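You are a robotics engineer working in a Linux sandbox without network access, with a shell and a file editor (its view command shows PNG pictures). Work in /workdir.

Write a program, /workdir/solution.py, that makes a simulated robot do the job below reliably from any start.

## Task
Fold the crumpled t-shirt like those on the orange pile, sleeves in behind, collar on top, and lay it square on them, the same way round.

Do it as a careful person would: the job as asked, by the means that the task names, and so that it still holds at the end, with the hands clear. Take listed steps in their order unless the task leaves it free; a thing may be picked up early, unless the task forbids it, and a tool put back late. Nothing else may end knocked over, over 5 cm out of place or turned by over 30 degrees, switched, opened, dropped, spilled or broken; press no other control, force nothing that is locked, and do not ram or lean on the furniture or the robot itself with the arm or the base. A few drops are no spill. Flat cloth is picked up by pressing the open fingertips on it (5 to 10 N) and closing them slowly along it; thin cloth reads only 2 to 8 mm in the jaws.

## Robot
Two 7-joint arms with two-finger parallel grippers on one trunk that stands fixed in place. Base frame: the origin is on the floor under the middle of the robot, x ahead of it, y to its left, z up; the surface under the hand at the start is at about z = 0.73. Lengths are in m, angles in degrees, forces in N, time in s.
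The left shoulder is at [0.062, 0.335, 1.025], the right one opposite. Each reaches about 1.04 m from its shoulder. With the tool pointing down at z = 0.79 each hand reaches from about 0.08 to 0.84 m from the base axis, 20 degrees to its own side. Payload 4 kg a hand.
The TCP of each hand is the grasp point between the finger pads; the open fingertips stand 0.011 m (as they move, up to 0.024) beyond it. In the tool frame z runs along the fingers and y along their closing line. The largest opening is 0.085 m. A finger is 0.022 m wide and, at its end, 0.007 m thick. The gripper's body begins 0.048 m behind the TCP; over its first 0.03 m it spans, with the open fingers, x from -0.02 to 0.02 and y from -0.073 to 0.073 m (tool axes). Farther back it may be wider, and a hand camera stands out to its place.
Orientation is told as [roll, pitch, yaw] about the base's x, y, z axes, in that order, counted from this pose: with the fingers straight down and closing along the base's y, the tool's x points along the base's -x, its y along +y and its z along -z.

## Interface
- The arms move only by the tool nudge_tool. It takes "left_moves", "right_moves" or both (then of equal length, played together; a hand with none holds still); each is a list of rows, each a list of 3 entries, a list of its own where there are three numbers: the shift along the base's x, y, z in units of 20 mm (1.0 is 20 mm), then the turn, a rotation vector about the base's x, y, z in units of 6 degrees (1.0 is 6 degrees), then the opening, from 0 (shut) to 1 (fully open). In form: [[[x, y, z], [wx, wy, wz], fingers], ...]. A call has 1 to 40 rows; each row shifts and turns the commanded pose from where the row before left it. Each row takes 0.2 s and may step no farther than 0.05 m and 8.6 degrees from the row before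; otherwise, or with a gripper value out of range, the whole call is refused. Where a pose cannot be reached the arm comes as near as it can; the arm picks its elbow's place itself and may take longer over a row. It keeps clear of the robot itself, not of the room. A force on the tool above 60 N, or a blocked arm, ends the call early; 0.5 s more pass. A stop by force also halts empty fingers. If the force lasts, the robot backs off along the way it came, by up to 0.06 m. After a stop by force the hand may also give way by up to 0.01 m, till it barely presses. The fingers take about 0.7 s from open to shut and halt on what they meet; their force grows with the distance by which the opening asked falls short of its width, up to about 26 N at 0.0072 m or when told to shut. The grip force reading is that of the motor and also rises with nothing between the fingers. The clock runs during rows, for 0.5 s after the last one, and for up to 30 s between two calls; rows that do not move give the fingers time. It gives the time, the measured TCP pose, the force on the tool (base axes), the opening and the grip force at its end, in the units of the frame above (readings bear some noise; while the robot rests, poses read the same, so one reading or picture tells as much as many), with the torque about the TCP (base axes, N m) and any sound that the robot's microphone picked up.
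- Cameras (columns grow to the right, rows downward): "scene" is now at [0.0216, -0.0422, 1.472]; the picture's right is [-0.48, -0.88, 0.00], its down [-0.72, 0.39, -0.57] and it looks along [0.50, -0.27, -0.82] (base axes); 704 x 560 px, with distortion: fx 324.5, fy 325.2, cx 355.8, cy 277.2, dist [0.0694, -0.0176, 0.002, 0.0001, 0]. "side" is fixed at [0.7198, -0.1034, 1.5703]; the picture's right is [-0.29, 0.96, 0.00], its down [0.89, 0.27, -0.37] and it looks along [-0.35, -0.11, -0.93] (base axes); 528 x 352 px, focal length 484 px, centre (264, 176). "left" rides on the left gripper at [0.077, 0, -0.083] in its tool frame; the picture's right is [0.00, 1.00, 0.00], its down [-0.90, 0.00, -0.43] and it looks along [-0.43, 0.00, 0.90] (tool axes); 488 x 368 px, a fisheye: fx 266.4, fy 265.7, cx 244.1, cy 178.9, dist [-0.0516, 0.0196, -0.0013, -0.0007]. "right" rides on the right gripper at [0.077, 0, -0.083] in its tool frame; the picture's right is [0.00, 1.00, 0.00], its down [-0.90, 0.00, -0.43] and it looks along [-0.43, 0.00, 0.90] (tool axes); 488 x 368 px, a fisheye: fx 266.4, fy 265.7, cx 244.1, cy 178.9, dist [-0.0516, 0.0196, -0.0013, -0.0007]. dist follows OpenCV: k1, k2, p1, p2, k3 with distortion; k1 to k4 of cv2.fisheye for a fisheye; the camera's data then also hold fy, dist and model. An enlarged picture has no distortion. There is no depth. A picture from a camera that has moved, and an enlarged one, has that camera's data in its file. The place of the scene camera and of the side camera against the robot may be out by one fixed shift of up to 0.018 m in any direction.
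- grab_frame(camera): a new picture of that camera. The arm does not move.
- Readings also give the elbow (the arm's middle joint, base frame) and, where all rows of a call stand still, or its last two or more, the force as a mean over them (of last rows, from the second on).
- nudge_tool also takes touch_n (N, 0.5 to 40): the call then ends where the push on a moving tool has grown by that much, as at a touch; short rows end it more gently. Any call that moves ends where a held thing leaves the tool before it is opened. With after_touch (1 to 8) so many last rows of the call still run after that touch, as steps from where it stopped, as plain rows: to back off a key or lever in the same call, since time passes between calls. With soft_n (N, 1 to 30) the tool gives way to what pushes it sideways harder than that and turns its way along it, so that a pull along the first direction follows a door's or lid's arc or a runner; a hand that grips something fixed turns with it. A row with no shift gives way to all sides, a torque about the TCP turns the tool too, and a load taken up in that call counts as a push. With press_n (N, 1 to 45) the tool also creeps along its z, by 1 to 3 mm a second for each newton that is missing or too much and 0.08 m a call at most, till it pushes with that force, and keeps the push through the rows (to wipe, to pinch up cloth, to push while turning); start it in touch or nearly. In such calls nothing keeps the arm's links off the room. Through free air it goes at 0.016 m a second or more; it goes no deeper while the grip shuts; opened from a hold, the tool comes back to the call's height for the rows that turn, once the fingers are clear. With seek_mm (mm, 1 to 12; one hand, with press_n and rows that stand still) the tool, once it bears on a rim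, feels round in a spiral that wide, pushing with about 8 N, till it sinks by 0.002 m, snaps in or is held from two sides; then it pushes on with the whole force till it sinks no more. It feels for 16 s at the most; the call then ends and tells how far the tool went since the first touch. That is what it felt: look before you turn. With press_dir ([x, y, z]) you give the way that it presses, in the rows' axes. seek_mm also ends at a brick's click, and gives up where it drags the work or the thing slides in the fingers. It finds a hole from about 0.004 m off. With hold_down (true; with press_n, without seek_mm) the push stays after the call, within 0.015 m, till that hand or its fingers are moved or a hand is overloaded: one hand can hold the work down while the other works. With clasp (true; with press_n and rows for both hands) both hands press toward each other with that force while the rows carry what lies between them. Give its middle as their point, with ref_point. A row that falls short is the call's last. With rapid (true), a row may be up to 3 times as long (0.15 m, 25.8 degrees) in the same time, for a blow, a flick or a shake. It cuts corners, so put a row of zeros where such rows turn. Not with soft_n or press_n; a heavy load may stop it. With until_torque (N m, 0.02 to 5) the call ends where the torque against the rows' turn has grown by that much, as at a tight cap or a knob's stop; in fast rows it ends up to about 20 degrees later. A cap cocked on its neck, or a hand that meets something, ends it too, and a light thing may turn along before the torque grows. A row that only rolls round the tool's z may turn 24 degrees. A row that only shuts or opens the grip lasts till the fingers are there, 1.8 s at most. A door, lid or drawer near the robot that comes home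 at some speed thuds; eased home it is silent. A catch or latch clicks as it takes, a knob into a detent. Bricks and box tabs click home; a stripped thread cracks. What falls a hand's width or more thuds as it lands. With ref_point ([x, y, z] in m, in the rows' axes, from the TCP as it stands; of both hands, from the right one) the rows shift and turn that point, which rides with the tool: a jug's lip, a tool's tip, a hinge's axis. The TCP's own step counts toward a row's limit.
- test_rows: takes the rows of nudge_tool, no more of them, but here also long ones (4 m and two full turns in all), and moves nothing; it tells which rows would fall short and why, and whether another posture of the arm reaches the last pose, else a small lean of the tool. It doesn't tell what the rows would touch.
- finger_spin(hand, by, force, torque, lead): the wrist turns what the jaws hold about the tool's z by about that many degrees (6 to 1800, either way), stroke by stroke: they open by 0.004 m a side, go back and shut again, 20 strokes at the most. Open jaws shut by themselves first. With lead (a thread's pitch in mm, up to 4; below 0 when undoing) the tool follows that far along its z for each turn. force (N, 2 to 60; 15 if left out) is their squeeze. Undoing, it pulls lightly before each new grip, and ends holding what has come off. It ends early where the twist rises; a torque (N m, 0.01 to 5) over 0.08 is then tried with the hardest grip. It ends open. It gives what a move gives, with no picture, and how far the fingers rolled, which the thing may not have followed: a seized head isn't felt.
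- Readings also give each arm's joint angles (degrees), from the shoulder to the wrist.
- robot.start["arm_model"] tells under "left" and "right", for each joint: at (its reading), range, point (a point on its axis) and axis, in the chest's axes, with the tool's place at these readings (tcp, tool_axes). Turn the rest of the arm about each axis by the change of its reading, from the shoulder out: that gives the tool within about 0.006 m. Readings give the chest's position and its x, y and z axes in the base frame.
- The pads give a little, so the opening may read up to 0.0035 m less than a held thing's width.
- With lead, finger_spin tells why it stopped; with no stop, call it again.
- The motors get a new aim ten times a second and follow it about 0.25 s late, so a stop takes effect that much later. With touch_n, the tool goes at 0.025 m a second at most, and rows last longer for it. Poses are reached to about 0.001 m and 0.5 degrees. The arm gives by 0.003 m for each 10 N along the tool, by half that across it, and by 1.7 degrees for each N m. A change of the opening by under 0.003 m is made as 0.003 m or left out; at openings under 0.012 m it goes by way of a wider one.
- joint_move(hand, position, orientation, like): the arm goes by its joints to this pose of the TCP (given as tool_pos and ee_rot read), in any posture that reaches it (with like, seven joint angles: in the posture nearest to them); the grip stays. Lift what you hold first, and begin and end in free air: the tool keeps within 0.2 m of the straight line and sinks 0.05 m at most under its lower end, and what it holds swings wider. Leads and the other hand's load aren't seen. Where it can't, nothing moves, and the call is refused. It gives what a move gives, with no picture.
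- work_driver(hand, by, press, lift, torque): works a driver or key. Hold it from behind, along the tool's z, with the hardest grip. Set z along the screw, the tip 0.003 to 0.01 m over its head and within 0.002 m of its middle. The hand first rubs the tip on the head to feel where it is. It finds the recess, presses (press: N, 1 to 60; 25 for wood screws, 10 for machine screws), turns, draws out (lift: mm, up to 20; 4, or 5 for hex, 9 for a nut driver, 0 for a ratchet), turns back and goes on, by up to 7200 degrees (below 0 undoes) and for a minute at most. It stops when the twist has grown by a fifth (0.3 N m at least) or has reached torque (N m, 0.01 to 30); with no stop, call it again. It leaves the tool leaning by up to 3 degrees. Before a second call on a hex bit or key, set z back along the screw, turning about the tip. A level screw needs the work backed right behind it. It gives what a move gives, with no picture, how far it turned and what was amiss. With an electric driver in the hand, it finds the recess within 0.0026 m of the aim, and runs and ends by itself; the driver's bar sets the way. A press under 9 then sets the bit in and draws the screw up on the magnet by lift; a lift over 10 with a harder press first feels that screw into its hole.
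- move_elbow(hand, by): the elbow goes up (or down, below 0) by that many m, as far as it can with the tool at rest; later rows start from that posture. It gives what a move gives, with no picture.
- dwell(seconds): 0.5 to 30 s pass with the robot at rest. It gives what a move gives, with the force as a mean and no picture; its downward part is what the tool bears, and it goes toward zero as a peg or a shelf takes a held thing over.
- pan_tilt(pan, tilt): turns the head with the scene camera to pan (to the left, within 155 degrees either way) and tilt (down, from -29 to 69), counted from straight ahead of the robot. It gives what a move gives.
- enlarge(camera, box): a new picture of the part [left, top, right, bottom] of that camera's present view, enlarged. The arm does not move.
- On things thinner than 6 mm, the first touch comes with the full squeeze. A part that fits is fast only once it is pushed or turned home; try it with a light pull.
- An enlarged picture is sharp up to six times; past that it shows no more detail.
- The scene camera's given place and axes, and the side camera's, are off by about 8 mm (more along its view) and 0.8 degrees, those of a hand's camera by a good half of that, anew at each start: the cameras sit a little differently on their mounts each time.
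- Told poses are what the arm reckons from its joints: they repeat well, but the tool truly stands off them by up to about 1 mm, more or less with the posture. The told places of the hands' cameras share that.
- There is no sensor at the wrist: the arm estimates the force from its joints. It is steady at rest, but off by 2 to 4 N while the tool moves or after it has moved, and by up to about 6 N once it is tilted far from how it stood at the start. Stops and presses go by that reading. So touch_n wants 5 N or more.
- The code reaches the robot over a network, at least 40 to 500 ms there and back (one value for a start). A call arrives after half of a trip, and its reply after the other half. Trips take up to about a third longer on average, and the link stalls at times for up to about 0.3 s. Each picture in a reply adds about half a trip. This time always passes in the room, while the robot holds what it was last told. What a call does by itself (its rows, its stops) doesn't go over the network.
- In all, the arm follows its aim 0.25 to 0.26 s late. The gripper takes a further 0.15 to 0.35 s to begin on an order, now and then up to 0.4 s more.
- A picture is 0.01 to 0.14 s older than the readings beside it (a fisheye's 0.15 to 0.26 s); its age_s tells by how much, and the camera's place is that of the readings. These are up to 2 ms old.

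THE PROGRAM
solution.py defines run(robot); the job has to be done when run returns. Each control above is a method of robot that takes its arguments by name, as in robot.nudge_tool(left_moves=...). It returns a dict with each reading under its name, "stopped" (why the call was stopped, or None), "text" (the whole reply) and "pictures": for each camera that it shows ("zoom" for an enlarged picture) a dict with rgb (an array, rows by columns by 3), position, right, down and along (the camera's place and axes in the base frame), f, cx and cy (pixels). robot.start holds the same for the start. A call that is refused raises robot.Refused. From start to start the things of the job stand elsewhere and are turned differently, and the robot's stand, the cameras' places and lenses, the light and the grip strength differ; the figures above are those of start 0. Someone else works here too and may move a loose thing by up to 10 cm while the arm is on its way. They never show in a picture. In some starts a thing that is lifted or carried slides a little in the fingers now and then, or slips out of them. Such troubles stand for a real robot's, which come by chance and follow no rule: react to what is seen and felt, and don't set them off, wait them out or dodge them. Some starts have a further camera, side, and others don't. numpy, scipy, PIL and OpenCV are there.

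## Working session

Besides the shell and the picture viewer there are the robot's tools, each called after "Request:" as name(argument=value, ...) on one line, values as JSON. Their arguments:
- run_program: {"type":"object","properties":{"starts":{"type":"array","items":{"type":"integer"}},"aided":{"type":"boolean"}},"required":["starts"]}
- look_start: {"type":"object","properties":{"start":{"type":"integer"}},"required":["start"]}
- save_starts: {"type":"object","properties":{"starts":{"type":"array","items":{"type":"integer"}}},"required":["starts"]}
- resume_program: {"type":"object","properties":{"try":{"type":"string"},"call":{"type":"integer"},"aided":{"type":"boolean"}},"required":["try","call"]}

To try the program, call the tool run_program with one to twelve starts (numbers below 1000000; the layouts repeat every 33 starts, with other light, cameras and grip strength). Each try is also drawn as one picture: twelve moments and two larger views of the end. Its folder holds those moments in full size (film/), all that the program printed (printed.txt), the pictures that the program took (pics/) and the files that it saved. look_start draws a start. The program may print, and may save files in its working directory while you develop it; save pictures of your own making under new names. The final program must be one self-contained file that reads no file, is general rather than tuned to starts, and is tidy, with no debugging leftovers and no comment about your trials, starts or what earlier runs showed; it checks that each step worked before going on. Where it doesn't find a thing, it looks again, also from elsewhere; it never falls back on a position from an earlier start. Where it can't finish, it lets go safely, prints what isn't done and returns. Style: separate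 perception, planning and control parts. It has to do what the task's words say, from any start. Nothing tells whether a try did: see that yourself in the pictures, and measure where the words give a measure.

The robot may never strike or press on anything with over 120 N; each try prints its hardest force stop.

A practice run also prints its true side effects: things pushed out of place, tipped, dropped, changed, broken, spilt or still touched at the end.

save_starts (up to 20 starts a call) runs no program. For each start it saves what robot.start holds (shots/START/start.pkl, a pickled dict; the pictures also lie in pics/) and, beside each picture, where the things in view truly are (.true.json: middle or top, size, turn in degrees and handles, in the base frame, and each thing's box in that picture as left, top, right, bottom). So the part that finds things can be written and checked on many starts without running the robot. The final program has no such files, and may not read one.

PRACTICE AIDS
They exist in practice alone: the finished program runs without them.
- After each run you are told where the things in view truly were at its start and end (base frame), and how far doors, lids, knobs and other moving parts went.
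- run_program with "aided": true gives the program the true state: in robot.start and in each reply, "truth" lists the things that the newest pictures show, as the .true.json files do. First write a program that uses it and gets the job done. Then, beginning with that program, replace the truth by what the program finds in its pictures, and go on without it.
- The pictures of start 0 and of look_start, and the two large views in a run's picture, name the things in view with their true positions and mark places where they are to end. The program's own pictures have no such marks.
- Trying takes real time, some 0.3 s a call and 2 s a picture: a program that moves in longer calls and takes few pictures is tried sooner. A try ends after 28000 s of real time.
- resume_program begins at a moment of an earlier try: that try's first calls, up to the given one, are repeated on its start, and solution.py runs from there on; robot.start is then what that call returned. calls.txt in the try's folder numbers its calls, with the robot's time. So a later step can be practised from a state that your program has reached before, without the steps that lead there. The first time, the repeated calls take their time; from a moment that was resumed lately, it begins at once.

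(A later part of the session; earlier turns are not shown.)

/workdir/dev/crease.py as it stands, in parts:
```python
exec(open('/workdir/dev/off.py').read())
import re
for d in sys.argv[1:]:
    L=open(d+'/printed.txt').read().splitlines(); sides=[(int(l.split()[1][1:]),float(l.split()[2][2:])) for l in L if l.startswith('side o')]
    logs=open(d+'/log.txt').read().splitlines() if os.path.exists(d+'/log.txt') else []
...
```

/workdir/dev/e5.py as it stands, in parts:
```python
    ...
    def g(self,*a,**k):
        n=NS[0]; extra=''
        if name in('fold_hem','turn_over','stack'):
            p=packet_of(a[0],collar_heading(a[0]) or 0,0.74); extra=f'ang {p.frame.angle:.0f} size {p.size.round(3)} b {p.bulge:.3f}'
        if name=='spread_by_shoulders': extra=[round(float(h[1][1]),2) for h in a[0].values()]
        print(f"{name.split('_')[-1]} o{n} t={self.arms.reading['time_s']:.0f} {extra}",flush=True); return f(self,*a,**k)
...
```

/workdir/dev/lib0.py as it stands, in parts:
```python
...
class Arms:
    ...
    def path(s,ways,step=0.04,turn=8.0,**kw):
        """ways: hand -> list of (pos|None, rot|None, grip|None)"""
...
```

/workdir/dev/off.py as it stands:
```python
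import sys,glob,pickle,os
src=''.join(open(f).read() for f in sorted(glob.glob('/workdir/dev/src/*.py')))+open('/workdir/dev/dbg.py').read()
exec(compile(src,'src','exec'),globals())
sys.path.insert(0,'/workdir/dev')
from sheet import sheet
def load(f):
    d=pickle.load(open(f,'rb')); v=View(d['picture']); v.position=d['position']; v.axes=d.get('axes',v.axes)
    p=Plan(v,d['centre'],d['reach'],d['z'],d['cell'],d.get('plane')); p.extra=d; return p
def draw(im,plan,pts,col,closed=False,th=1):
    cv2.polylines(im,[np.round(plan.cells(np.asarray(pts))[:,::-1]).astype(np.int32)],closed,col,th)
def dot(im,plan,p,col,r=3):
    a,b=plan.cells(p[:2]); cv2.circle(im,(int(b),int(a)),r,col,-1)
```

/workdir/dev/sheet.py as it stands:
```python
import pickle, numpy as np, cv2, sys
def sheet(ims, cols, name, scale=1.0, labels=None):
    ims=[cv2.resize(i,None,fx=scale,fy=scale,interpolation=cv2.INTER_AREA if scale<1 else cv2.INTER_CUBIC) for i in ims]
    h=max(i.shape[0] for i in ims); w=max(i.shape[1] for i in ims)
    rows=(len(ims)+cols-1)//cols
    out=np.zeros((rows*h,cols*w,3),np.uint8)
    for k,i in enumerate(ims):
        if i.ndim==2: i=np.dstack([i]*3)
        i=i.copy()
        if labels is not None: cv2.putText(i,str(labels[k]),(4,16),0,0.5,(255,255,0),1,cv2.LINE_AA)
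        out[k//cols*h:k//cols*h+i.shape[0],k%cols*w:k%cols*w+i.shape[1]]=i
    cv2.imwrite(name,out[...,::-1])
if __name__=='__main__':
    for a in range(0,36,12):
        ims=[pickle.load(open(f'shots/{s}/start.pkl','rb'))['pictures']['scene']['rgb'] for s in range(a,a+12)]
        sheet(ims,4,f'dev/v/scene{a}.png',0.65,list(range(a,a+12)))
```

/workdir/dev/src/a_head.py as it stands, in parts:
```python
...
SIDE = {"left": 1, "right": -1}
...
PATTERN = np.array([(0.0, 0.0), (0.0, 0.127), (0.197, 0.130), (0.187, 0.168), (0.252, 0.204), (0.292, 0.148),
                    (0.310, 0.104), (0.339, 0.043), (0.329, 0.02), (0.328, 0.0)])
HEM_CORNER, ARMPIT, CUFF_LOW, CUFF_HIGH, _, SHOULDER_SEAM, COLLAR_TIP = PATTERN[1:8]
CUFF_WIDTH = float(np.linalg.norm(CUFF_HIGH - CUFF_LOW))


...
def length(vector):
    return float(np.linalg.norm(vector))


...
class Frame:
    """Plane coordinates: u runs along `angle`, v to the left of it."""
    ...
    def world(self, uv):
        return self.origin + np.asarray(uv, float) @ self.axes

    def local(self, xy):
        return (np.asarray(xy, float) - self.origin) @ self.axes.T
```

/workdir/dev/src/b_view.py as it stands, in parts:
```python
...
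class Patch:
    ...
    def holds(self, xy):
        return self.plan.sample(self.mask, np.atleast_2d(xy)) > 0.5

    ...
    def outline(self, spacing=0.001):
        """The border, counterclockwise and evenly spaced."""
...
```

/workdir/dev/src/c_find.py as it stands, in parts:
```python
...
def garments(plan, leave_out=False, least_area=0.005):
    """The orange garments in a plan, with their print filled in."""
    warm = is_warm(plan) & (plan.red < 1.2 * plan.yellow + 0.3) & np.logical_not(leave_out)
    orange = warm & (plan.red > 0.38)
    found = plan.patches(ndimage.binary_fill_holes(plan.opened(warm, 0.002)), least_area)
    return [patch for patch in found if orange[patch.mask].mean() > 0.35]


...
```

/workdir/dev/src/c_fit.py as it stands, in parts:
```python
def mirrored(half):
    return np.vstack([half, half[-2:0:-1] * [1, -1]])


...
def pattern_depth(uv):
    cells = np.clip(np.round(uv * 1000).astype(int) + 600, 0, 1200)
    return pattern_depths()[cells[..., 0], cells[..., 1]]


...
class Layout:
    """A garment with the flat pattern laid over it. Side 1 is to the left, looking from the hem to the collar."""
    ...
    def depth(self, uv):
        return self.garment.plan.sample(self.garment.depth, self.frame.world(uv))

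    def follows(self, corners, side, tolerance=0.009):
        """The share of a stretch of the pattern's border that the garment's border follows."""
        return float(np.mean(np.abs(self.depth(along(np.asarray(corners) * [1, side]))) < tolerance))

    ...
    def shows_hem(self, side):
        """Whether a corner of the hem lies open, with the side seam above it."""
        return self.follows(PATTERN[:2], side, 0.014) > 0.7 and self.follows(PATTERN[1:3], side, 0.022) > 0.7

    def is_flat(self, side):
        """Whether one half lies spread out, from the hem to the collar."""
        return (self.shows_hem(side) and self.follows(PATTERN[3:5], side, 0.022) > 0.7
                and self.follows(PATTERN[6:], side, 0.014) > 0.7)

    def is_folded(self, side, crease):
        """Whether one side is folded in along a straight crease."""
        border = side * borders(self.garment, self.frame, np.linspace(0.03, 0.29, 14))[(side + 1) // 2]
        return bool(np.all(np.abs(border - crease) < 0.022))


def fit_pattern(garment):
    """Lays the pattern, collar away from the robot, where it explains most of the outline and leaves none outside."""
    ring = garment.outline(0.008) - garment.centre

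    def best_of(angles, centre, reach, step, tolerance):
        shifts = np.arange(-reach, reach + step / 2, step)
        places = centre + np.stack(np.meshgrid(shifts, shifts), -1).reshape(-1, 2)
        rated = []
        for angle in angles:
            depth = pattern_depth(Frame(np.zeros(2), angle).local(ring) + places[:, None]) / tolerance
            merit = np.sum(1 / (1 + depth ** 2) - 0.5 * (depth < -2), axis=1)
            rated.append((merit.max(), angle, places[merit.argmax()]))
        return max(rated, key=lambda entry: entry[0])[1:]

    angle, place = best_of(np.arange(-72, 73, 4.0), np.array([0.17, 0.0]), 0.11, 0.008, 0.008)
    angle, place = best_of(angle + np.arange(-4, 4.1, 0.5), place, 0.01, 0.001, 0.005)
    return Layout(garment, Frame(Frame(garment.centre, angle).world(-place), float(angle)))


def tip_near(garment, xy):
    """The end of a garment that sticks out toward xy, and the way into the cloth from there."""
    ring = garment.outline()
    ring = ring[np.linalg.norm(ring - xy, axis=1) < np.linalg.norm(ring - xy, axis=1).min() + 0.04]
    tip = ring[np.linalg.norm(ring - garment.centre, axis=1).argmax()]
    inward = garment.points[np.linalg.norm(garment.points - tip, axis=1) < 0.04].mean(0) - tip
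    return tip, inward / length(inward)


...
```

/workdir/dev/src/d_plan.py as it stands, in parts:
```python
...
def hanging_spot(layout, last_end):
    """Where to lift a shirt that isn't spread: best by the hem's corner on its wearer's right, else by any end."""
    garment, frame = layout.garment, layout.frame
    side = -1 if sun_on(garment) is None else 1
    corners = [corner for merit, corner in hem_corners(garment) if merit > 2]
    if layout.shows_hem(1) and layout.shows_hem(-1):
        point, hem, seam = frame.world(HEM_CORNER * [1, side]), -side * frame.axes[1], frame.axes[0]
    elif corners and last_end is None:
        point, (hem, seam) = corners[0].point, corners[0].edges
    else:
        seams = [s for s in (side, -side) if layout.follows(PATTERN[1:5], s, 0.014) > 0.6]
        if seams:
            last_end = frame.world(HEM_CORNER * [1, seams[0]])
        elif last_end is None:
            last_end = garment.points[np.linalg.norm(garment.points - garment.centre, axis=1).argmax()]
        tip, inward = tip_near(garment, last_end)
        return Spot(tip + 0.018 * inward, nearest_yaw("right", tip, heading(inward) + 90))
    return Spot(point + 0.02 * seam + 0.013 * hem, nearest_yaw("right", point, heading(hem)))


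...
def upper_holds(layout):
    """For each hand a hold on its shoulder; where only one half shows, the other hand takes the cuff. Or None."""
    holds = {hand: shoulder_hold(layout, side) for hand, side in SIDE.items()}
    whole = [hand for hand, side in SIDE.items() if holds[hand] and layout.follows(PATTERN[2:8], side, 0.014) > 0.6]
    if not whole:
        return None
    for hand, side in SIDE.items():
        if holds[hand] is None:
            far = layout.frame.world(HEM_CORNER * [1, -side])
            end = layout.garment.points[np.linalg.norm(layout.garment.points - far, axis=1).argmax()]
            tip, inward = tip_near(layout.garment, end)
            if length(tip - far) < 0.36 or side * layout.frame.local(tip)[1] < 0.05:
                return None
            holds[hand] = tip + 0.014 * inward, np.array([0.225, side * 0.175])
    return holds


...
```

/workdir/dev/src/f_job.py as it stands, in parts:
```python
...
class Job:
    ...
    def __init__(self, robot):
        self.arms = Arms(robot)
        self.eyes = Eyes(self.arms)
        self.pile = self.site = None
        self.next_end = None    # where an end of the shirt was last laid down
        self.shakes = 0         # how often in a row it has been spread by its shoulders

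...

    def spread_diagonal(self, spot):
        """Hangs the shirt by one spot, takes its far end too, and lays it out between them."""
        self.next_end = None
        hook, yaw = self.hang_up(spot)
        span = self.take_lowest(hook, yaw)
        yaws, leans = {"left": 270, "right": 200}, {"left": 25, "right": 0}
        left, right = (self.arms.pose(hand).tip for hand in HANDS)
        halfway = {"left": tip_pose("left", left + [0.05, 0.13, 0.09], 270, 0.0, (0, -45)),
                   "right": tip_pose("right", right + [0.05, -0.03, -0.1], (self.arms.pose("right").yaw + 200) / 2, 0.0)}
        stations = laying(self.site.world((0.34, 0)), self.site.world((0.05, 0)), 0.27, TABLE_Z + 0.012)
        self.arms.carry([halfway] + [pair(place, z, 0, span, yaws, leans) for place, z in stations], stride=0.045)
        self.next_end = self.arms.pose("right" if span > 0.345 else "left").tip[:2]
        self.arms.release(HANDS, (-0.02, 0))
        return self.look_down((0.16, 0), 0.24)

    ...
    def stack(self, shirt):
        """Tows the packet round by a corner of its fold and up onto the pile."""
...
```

View /workdir/dev/v/a.png

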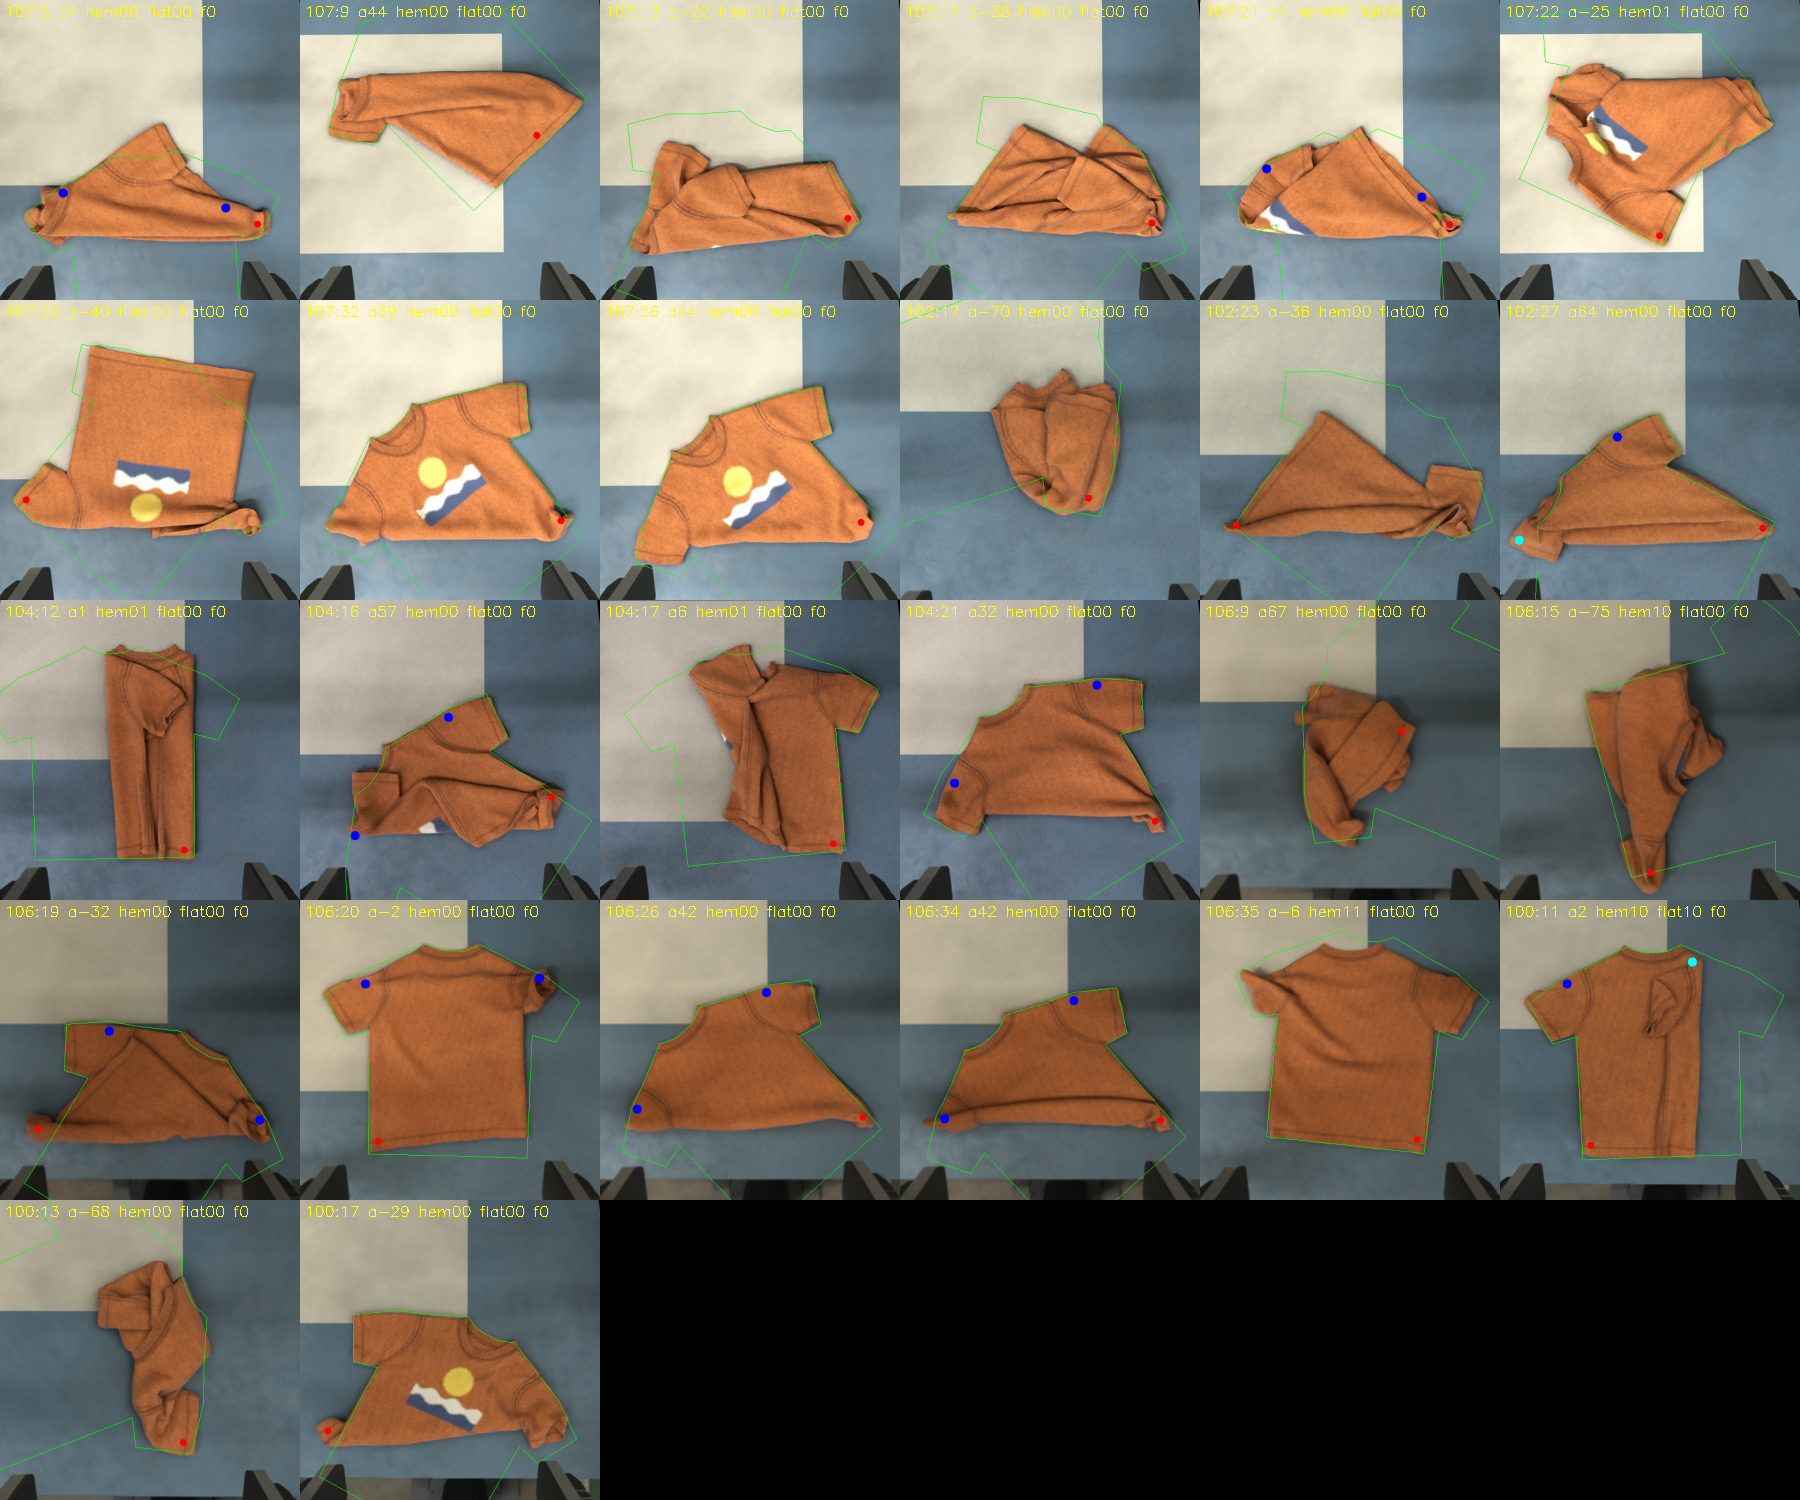

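```bash
cd /workdir; cp -r dev/src dev/src_034; python3 - <<'E'
import re
def sub(f,a,b):
    s=open(f).read(); assert s.count(a)==1,(f,a,s.count(a)); open(f,'w').write(s.replace(a,b))
f='dev/src/c_fit.py'
sub(f,'''    def is_flat(self, side):
        """Whether one half lies spread out, from the hem to the collar."""
        return (self.shows_hem(side) and self.follows(PATTERN[3:5], side, 0.022) > 0.7
                and self.follows(PATTERN[6:], side, 0.014) > 0.7)
''','''    def shows_side(self, side):
        """Whether a side seam lies open, with the sleeve above it."""
        return self.follows(PATTERN[1:5], side, 0.014) > 0.6

    def is_flat(self, side):
        """Whether one half lies spread out from the hem to the collar, with its sleeve sticking out."""
        sleeve = self.depth([[CUFF_MIDDLE[0], side * (ARMPIT[1] + 0.02)]])[0] > 0
        return self.shows_hem(side) and sleeve and self.follows(PATTERN[6:], side, 0.014) > 0.7
''')
sub(f,'np.abs(border - crease) < 0.022','np.abs(border - crease) < 0.028')
sub(f,'- 0.5 * (depth < -2)','- 1.5 * (depth < -2)')
sub('dev/src/a_head.py','CUFF_WIDTH = float(np.linalg.norm(CUFF_HIGH - CUFF_LOW))\n','CUFF_MIDDLE = 0.4 * CUFF_LOW + 0.6 * CUFF_HIGH\nCUFF_WIDTH = float(np.linalg.norm(CUFF_HIGH - CUFF_LOW))\n')
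f='dev/src/d_plan.py'
sub(f,'if layout.follows(PATTERN[1:5], s, 0.014) > 0.6]','if layout.shows_side(s)]')
sub(f,'''    whole = [hand for hand, side in SIDE.items() if holds[hand] and layout.follows(PATTERN[2:8], side, 0.014) > 0.6]
    if not whole:
        return None
''','''    if not any(holds[hand] and layout.follows(PATTERN[2:8], side, 0.014) > 0.6 for hand, side in SIDE.items()):
        return None
''')
sub(f,'if length(tip - far) < 0.36 or side * layout.frame.local(tip)[1] < 0.05:','if layout.shows_hem(-side) or length(tip - far) < 0.36 or side * layout.frame.local(tip)[1] < 0.05:')
E
cat > dev/dec2.py <<'E'
# table of decisions on all saved diagonal-like looks
exec(open('/workdir/dev/off.py').read())
size,cols=int(sys.argv[1]),int(sys.argv[2]); ims=[]
for d in sys.argv[3:]:
    L=open(d+'/printed.txt').read().splitlines(); ns=sorted({int(l.split()[1][1:]) for l in L if l.split()[0] in('diagonal','shoulders')})
    for n in ns[1:]:
        f=f'{d}/o_{n:02d}sq.pkl'
        if not os.path.exists(f): continue
        p=load(f); g=max(garments(p),key=lambda g:g.area); Y=fit_pattern(g); im=p.rgb.copy(); h=upper_holds(Y)
        if h and min(abs(k[1][1]) for k in h.values())>0.13 and max(abs(k[1][1]) for k in h.values())<0.15 and min(Y.follows(PATTERN[4:],s,0.012) for s in (1,-1))>0.85: continue
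        if ims and d==last[0] and abs(g.area-last[1])<0.0012: continue
        last=(d,g.area)
        draw(im,p,Y.frame.world(mirrored(PATTERN)),(0,255,0),True,2)
        if h:
            for k in h.values(): dot(im,p,k[0],(0,0,255) if abs(k[1][1])<0.15 else (0,255,255),10)
        else: dot(im,p,hanging_spot(Y,np.array([0.4,-0.3])).xy,(255,0,0),10)
        im=cv2.resize(im,(size,size),interpolation=cv2.INTER_AREA)
        cv2.putText(im,f"{d[6:8]}_{d[-3:]}:{n} a{Y.frame.angle:.0f} f{int(Y.is_flat(1))}{int(Y.is_flat(-1))}",(4,16),0,0.5,(255,255,0),1); ims.append(im)
sheet(ims,cols,'/workdir/dev/v/a.png',1)
E
python3 dev/dec2.py 200 10 runs/031_* runs/034_*
```

```text
Traceback (most recent call last):
  File "/workdir/dev/dec2.py", line 5, in <module>
    L=open(d+'/printed.txt').read().splitlines(); ns=sorted({int(l.split()[1][1:]) for l in L if l.split()[0] in('diagonal','shoulders')})
                                                                                                 ~~~~~~~~~^^^
IndexError: list index out of range
```

View /workdir/dev/v/a.png

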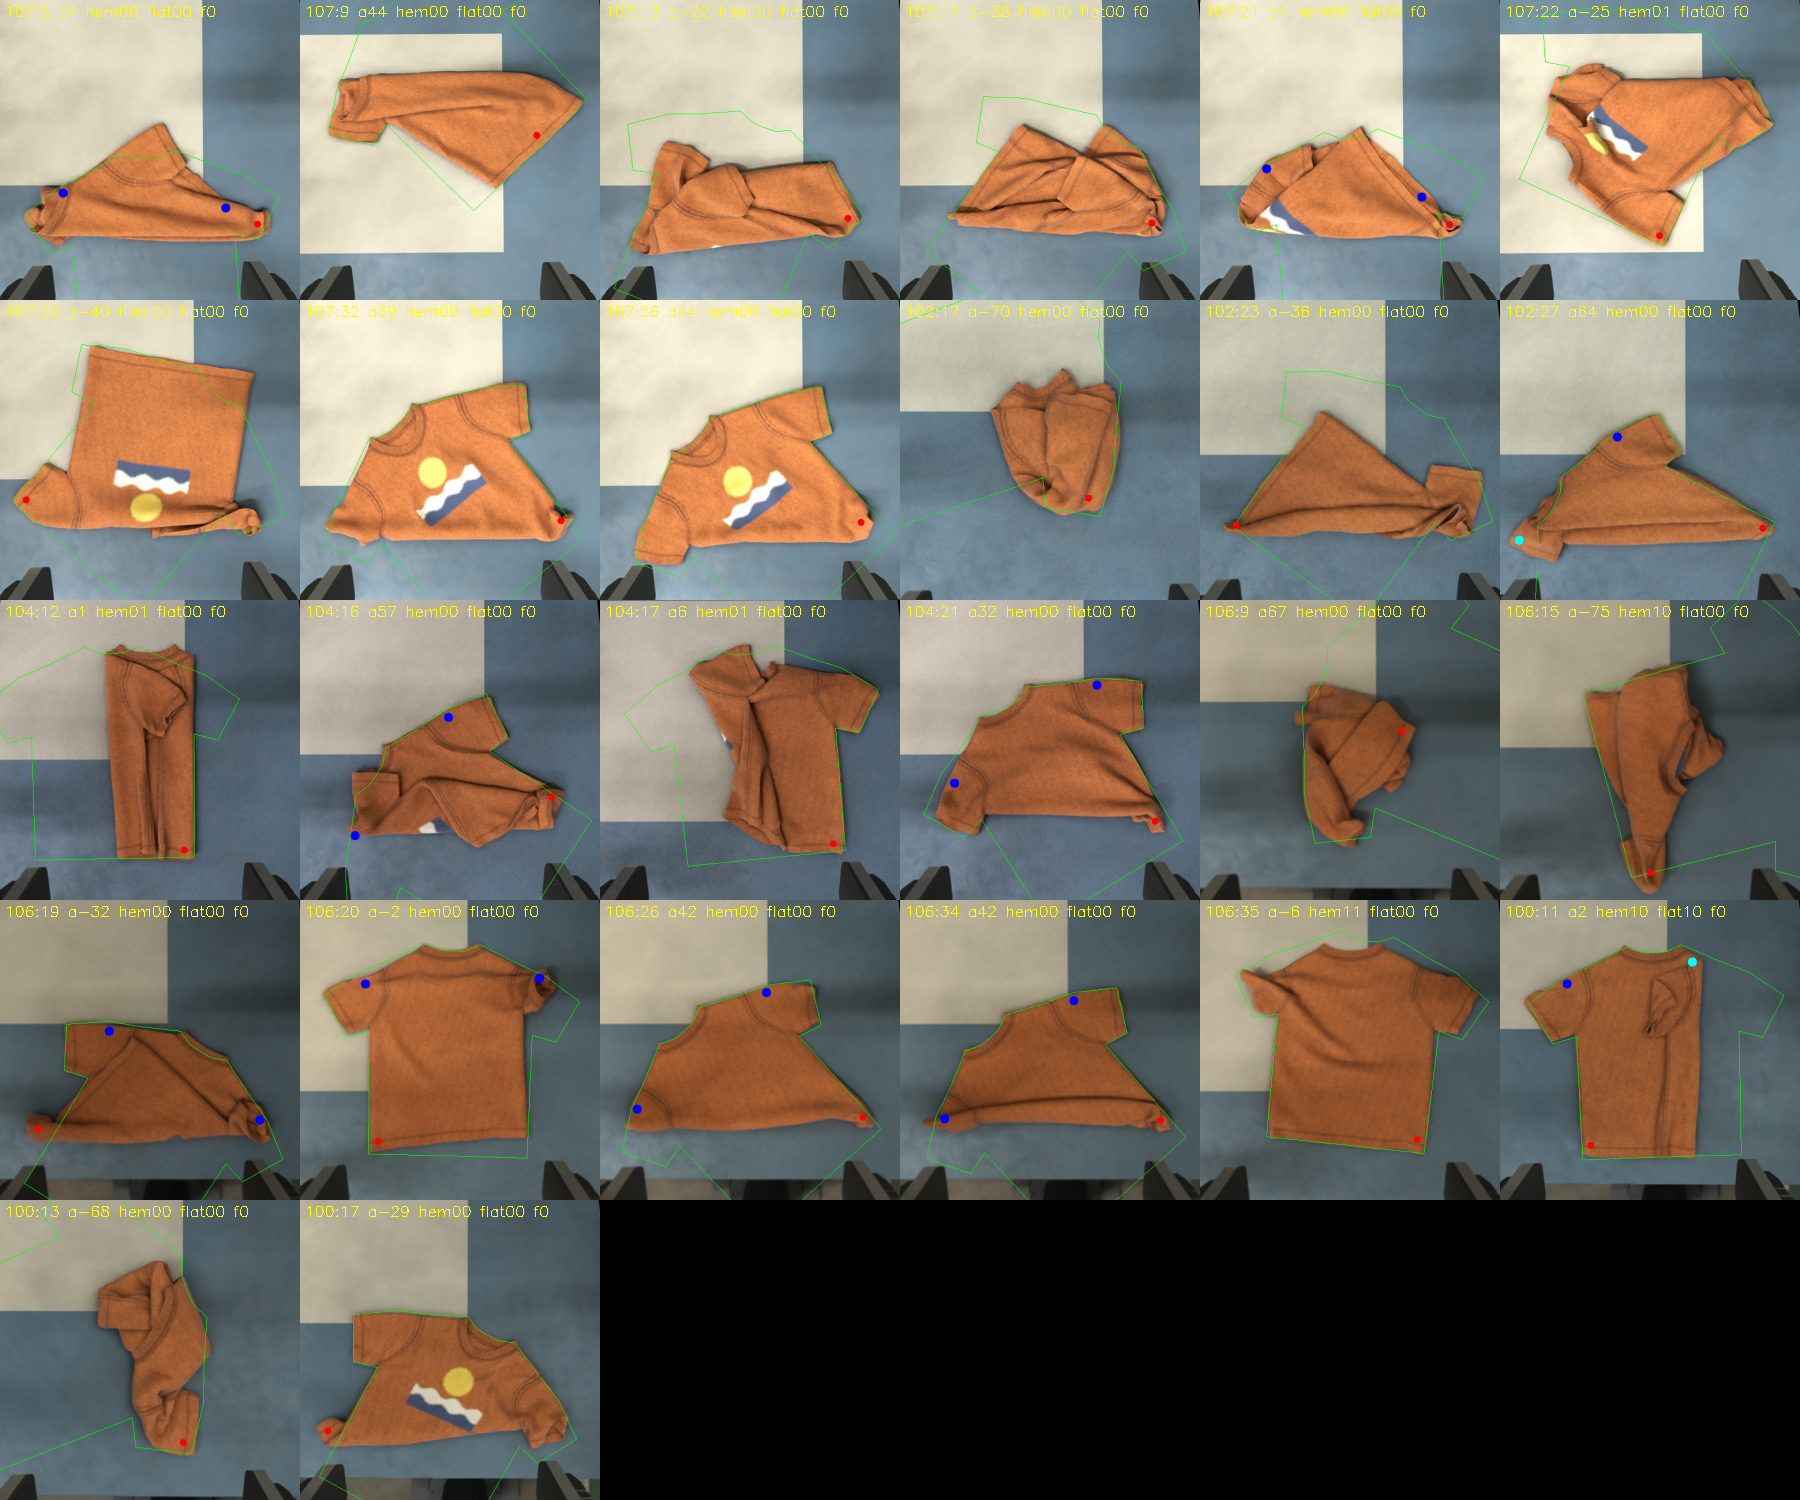

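```bash
cd /workdir; sed -i "s/for l in L if l.split()\[0\] in('diagonal','shoulders')/for l in L if 'diagonal o' in l or 'shoulders o' in l/; s/int(l.split()\[1\]\[1:\])/int(__import__('re').search(r' o(\\\\d+)',l).group(1))/" dev/dec2.py; grep -h -m2 -i diag runs/031_start100/printed.txt; rm dev/v/a.png; python3 dev/dec2.py 200 10 runs/031_* runs/034_*; ls -la dev/v/a.png
```

```text
spread_diagonal o4 t=44 
spread_diagonal o9 t=112 
-rw-r--r-- 1 agent agent 2385909 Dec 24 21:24 dev/v/a.png
```

View /workdir/dev/v/a.png

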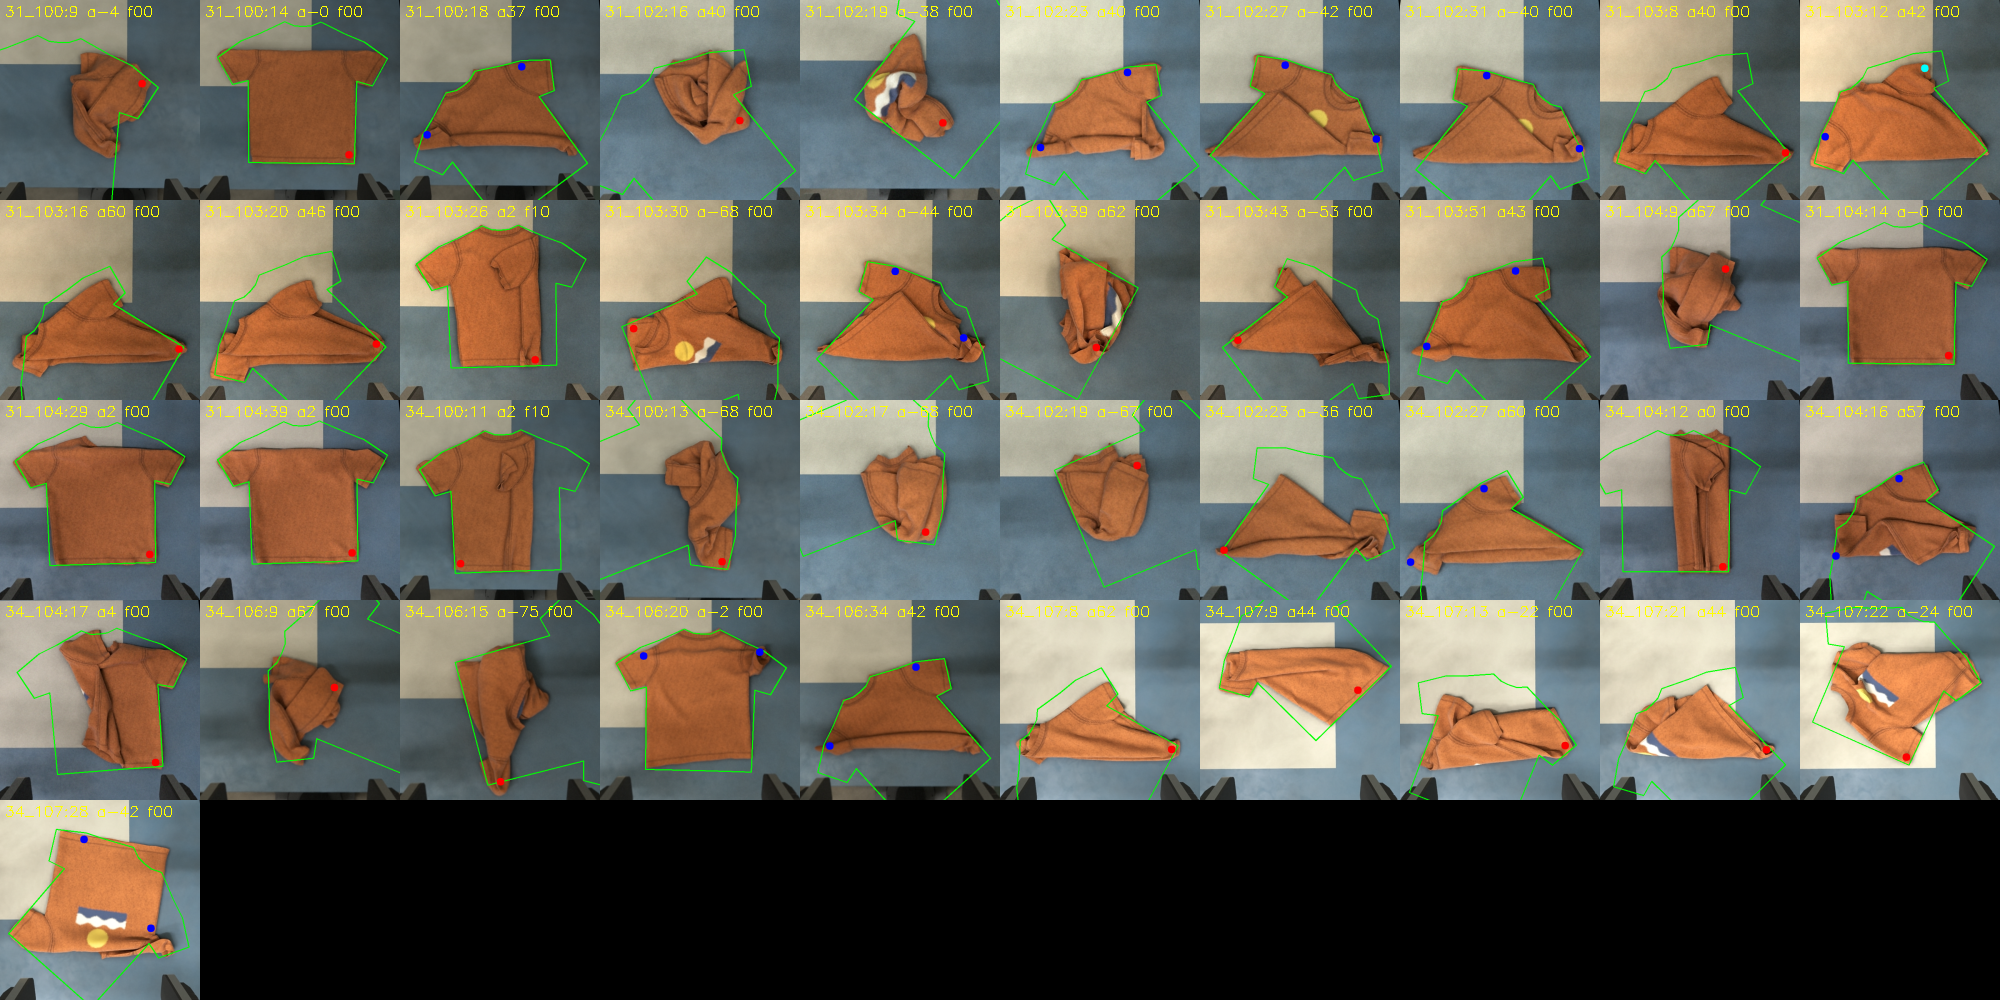

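```bash
cd /workdir; cat > dev/sub.py <<'E'
def sub(f,a,b):
    f='/workdir/dev/src/'+f; s=open(f).read(); assert s.count(a)==1,(f,a,s.count(a)); open(f,'w').write(s.replace(a,b))
def between(f,a,b,new):
    f='/workdir/dev/src/'+f; s=open(f).read(); assert s.count(a)==1,(a,s.count(a)); i=s.index(a); j=s.index(b,i+1) if b else len(s); open(f,'w').write(s[:i]+new+s[j:])
E
python3 - <<'E'
exec(open('dev/sub.py').read())
between('c_fit.py','def fit_pattern(garment):','def tip_near','''def fit_pattern(garment):
    """Lays the pattern, collar away from the robot, where it explains most of the outline and one half fits well."""
    ring = garment.outline(0.008) - garment.centre

    def best_of(angles, centre, reach, step, tolerance):
        shifts = np.arange(-reach, reach + step / 2, step)
        places = centre + np.stack(np.meshgrid(shifts, shifts), -1).reshape(-1, 2)
        rated = []
        for angle in angles:
            depth = pattern_depth(Frame(np.zeros(2), angle).local(ring) + places[:, None]) / tolerance
            merit = np.mean(1 / (1 + depth ** 2) - 0.5 * (depth < -2), axis=1)
            layout = Layout(garment, Frame(Frame(garment.centre, angle).world(-places[merit.argmax()]), float(angle)))
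            rated.append((merit.max() + 0.4 * max(map(layout.half_shown, (1, -1))), layout))
        return max(rated, key=lambda entry: entry[0])[1]

    rough = best_of(np.arange(-72, 73, 4.0), np.array([0.17, 0.0]), 0.11, 0.008, 0.008).frame
    return best_of(rough.angle + np.arange(-4, 4.1, 0.5), rough.local(garment.centre), 0.01, 0.001, 0.005)


''')
sub('c_fit.py','''    def shows_side(self, side):
        """Whether a side seam lies open, with the sleeve above it."""
        return self.follows(PATTERN[1:5], side, 0.014) > 0.6
''','''    def half_shown(self, side):
        """The share of one half's border that shows, from the hem's corner round the sleeve to the collar."""
        return self.follows(PATTERN[1:8], side, 0.014)
''')
sub('d_plan.py','if layout.shows_side(s)]','if layout.half_shown(s) > 0.5]')
sub('d_plan.py','layout.follows(PATTERN[2:8], side, 0.014) > 0.6','layout.half_shown(side) > 0.62')
E
sed -i 's/ f{int(Y.is_flat(1))}{int(Y.is_flat(-1))}/ {Y.half_shown(1):.1f} {Y.half_shown(-1):.1f}/' dev/dec2.py; rm dev/v/a.png; python3 dev/dec2.py 200 10 runs/031_* runs/034_*; ls dev/v/a.png
```

```text
dev/v/a.png
```

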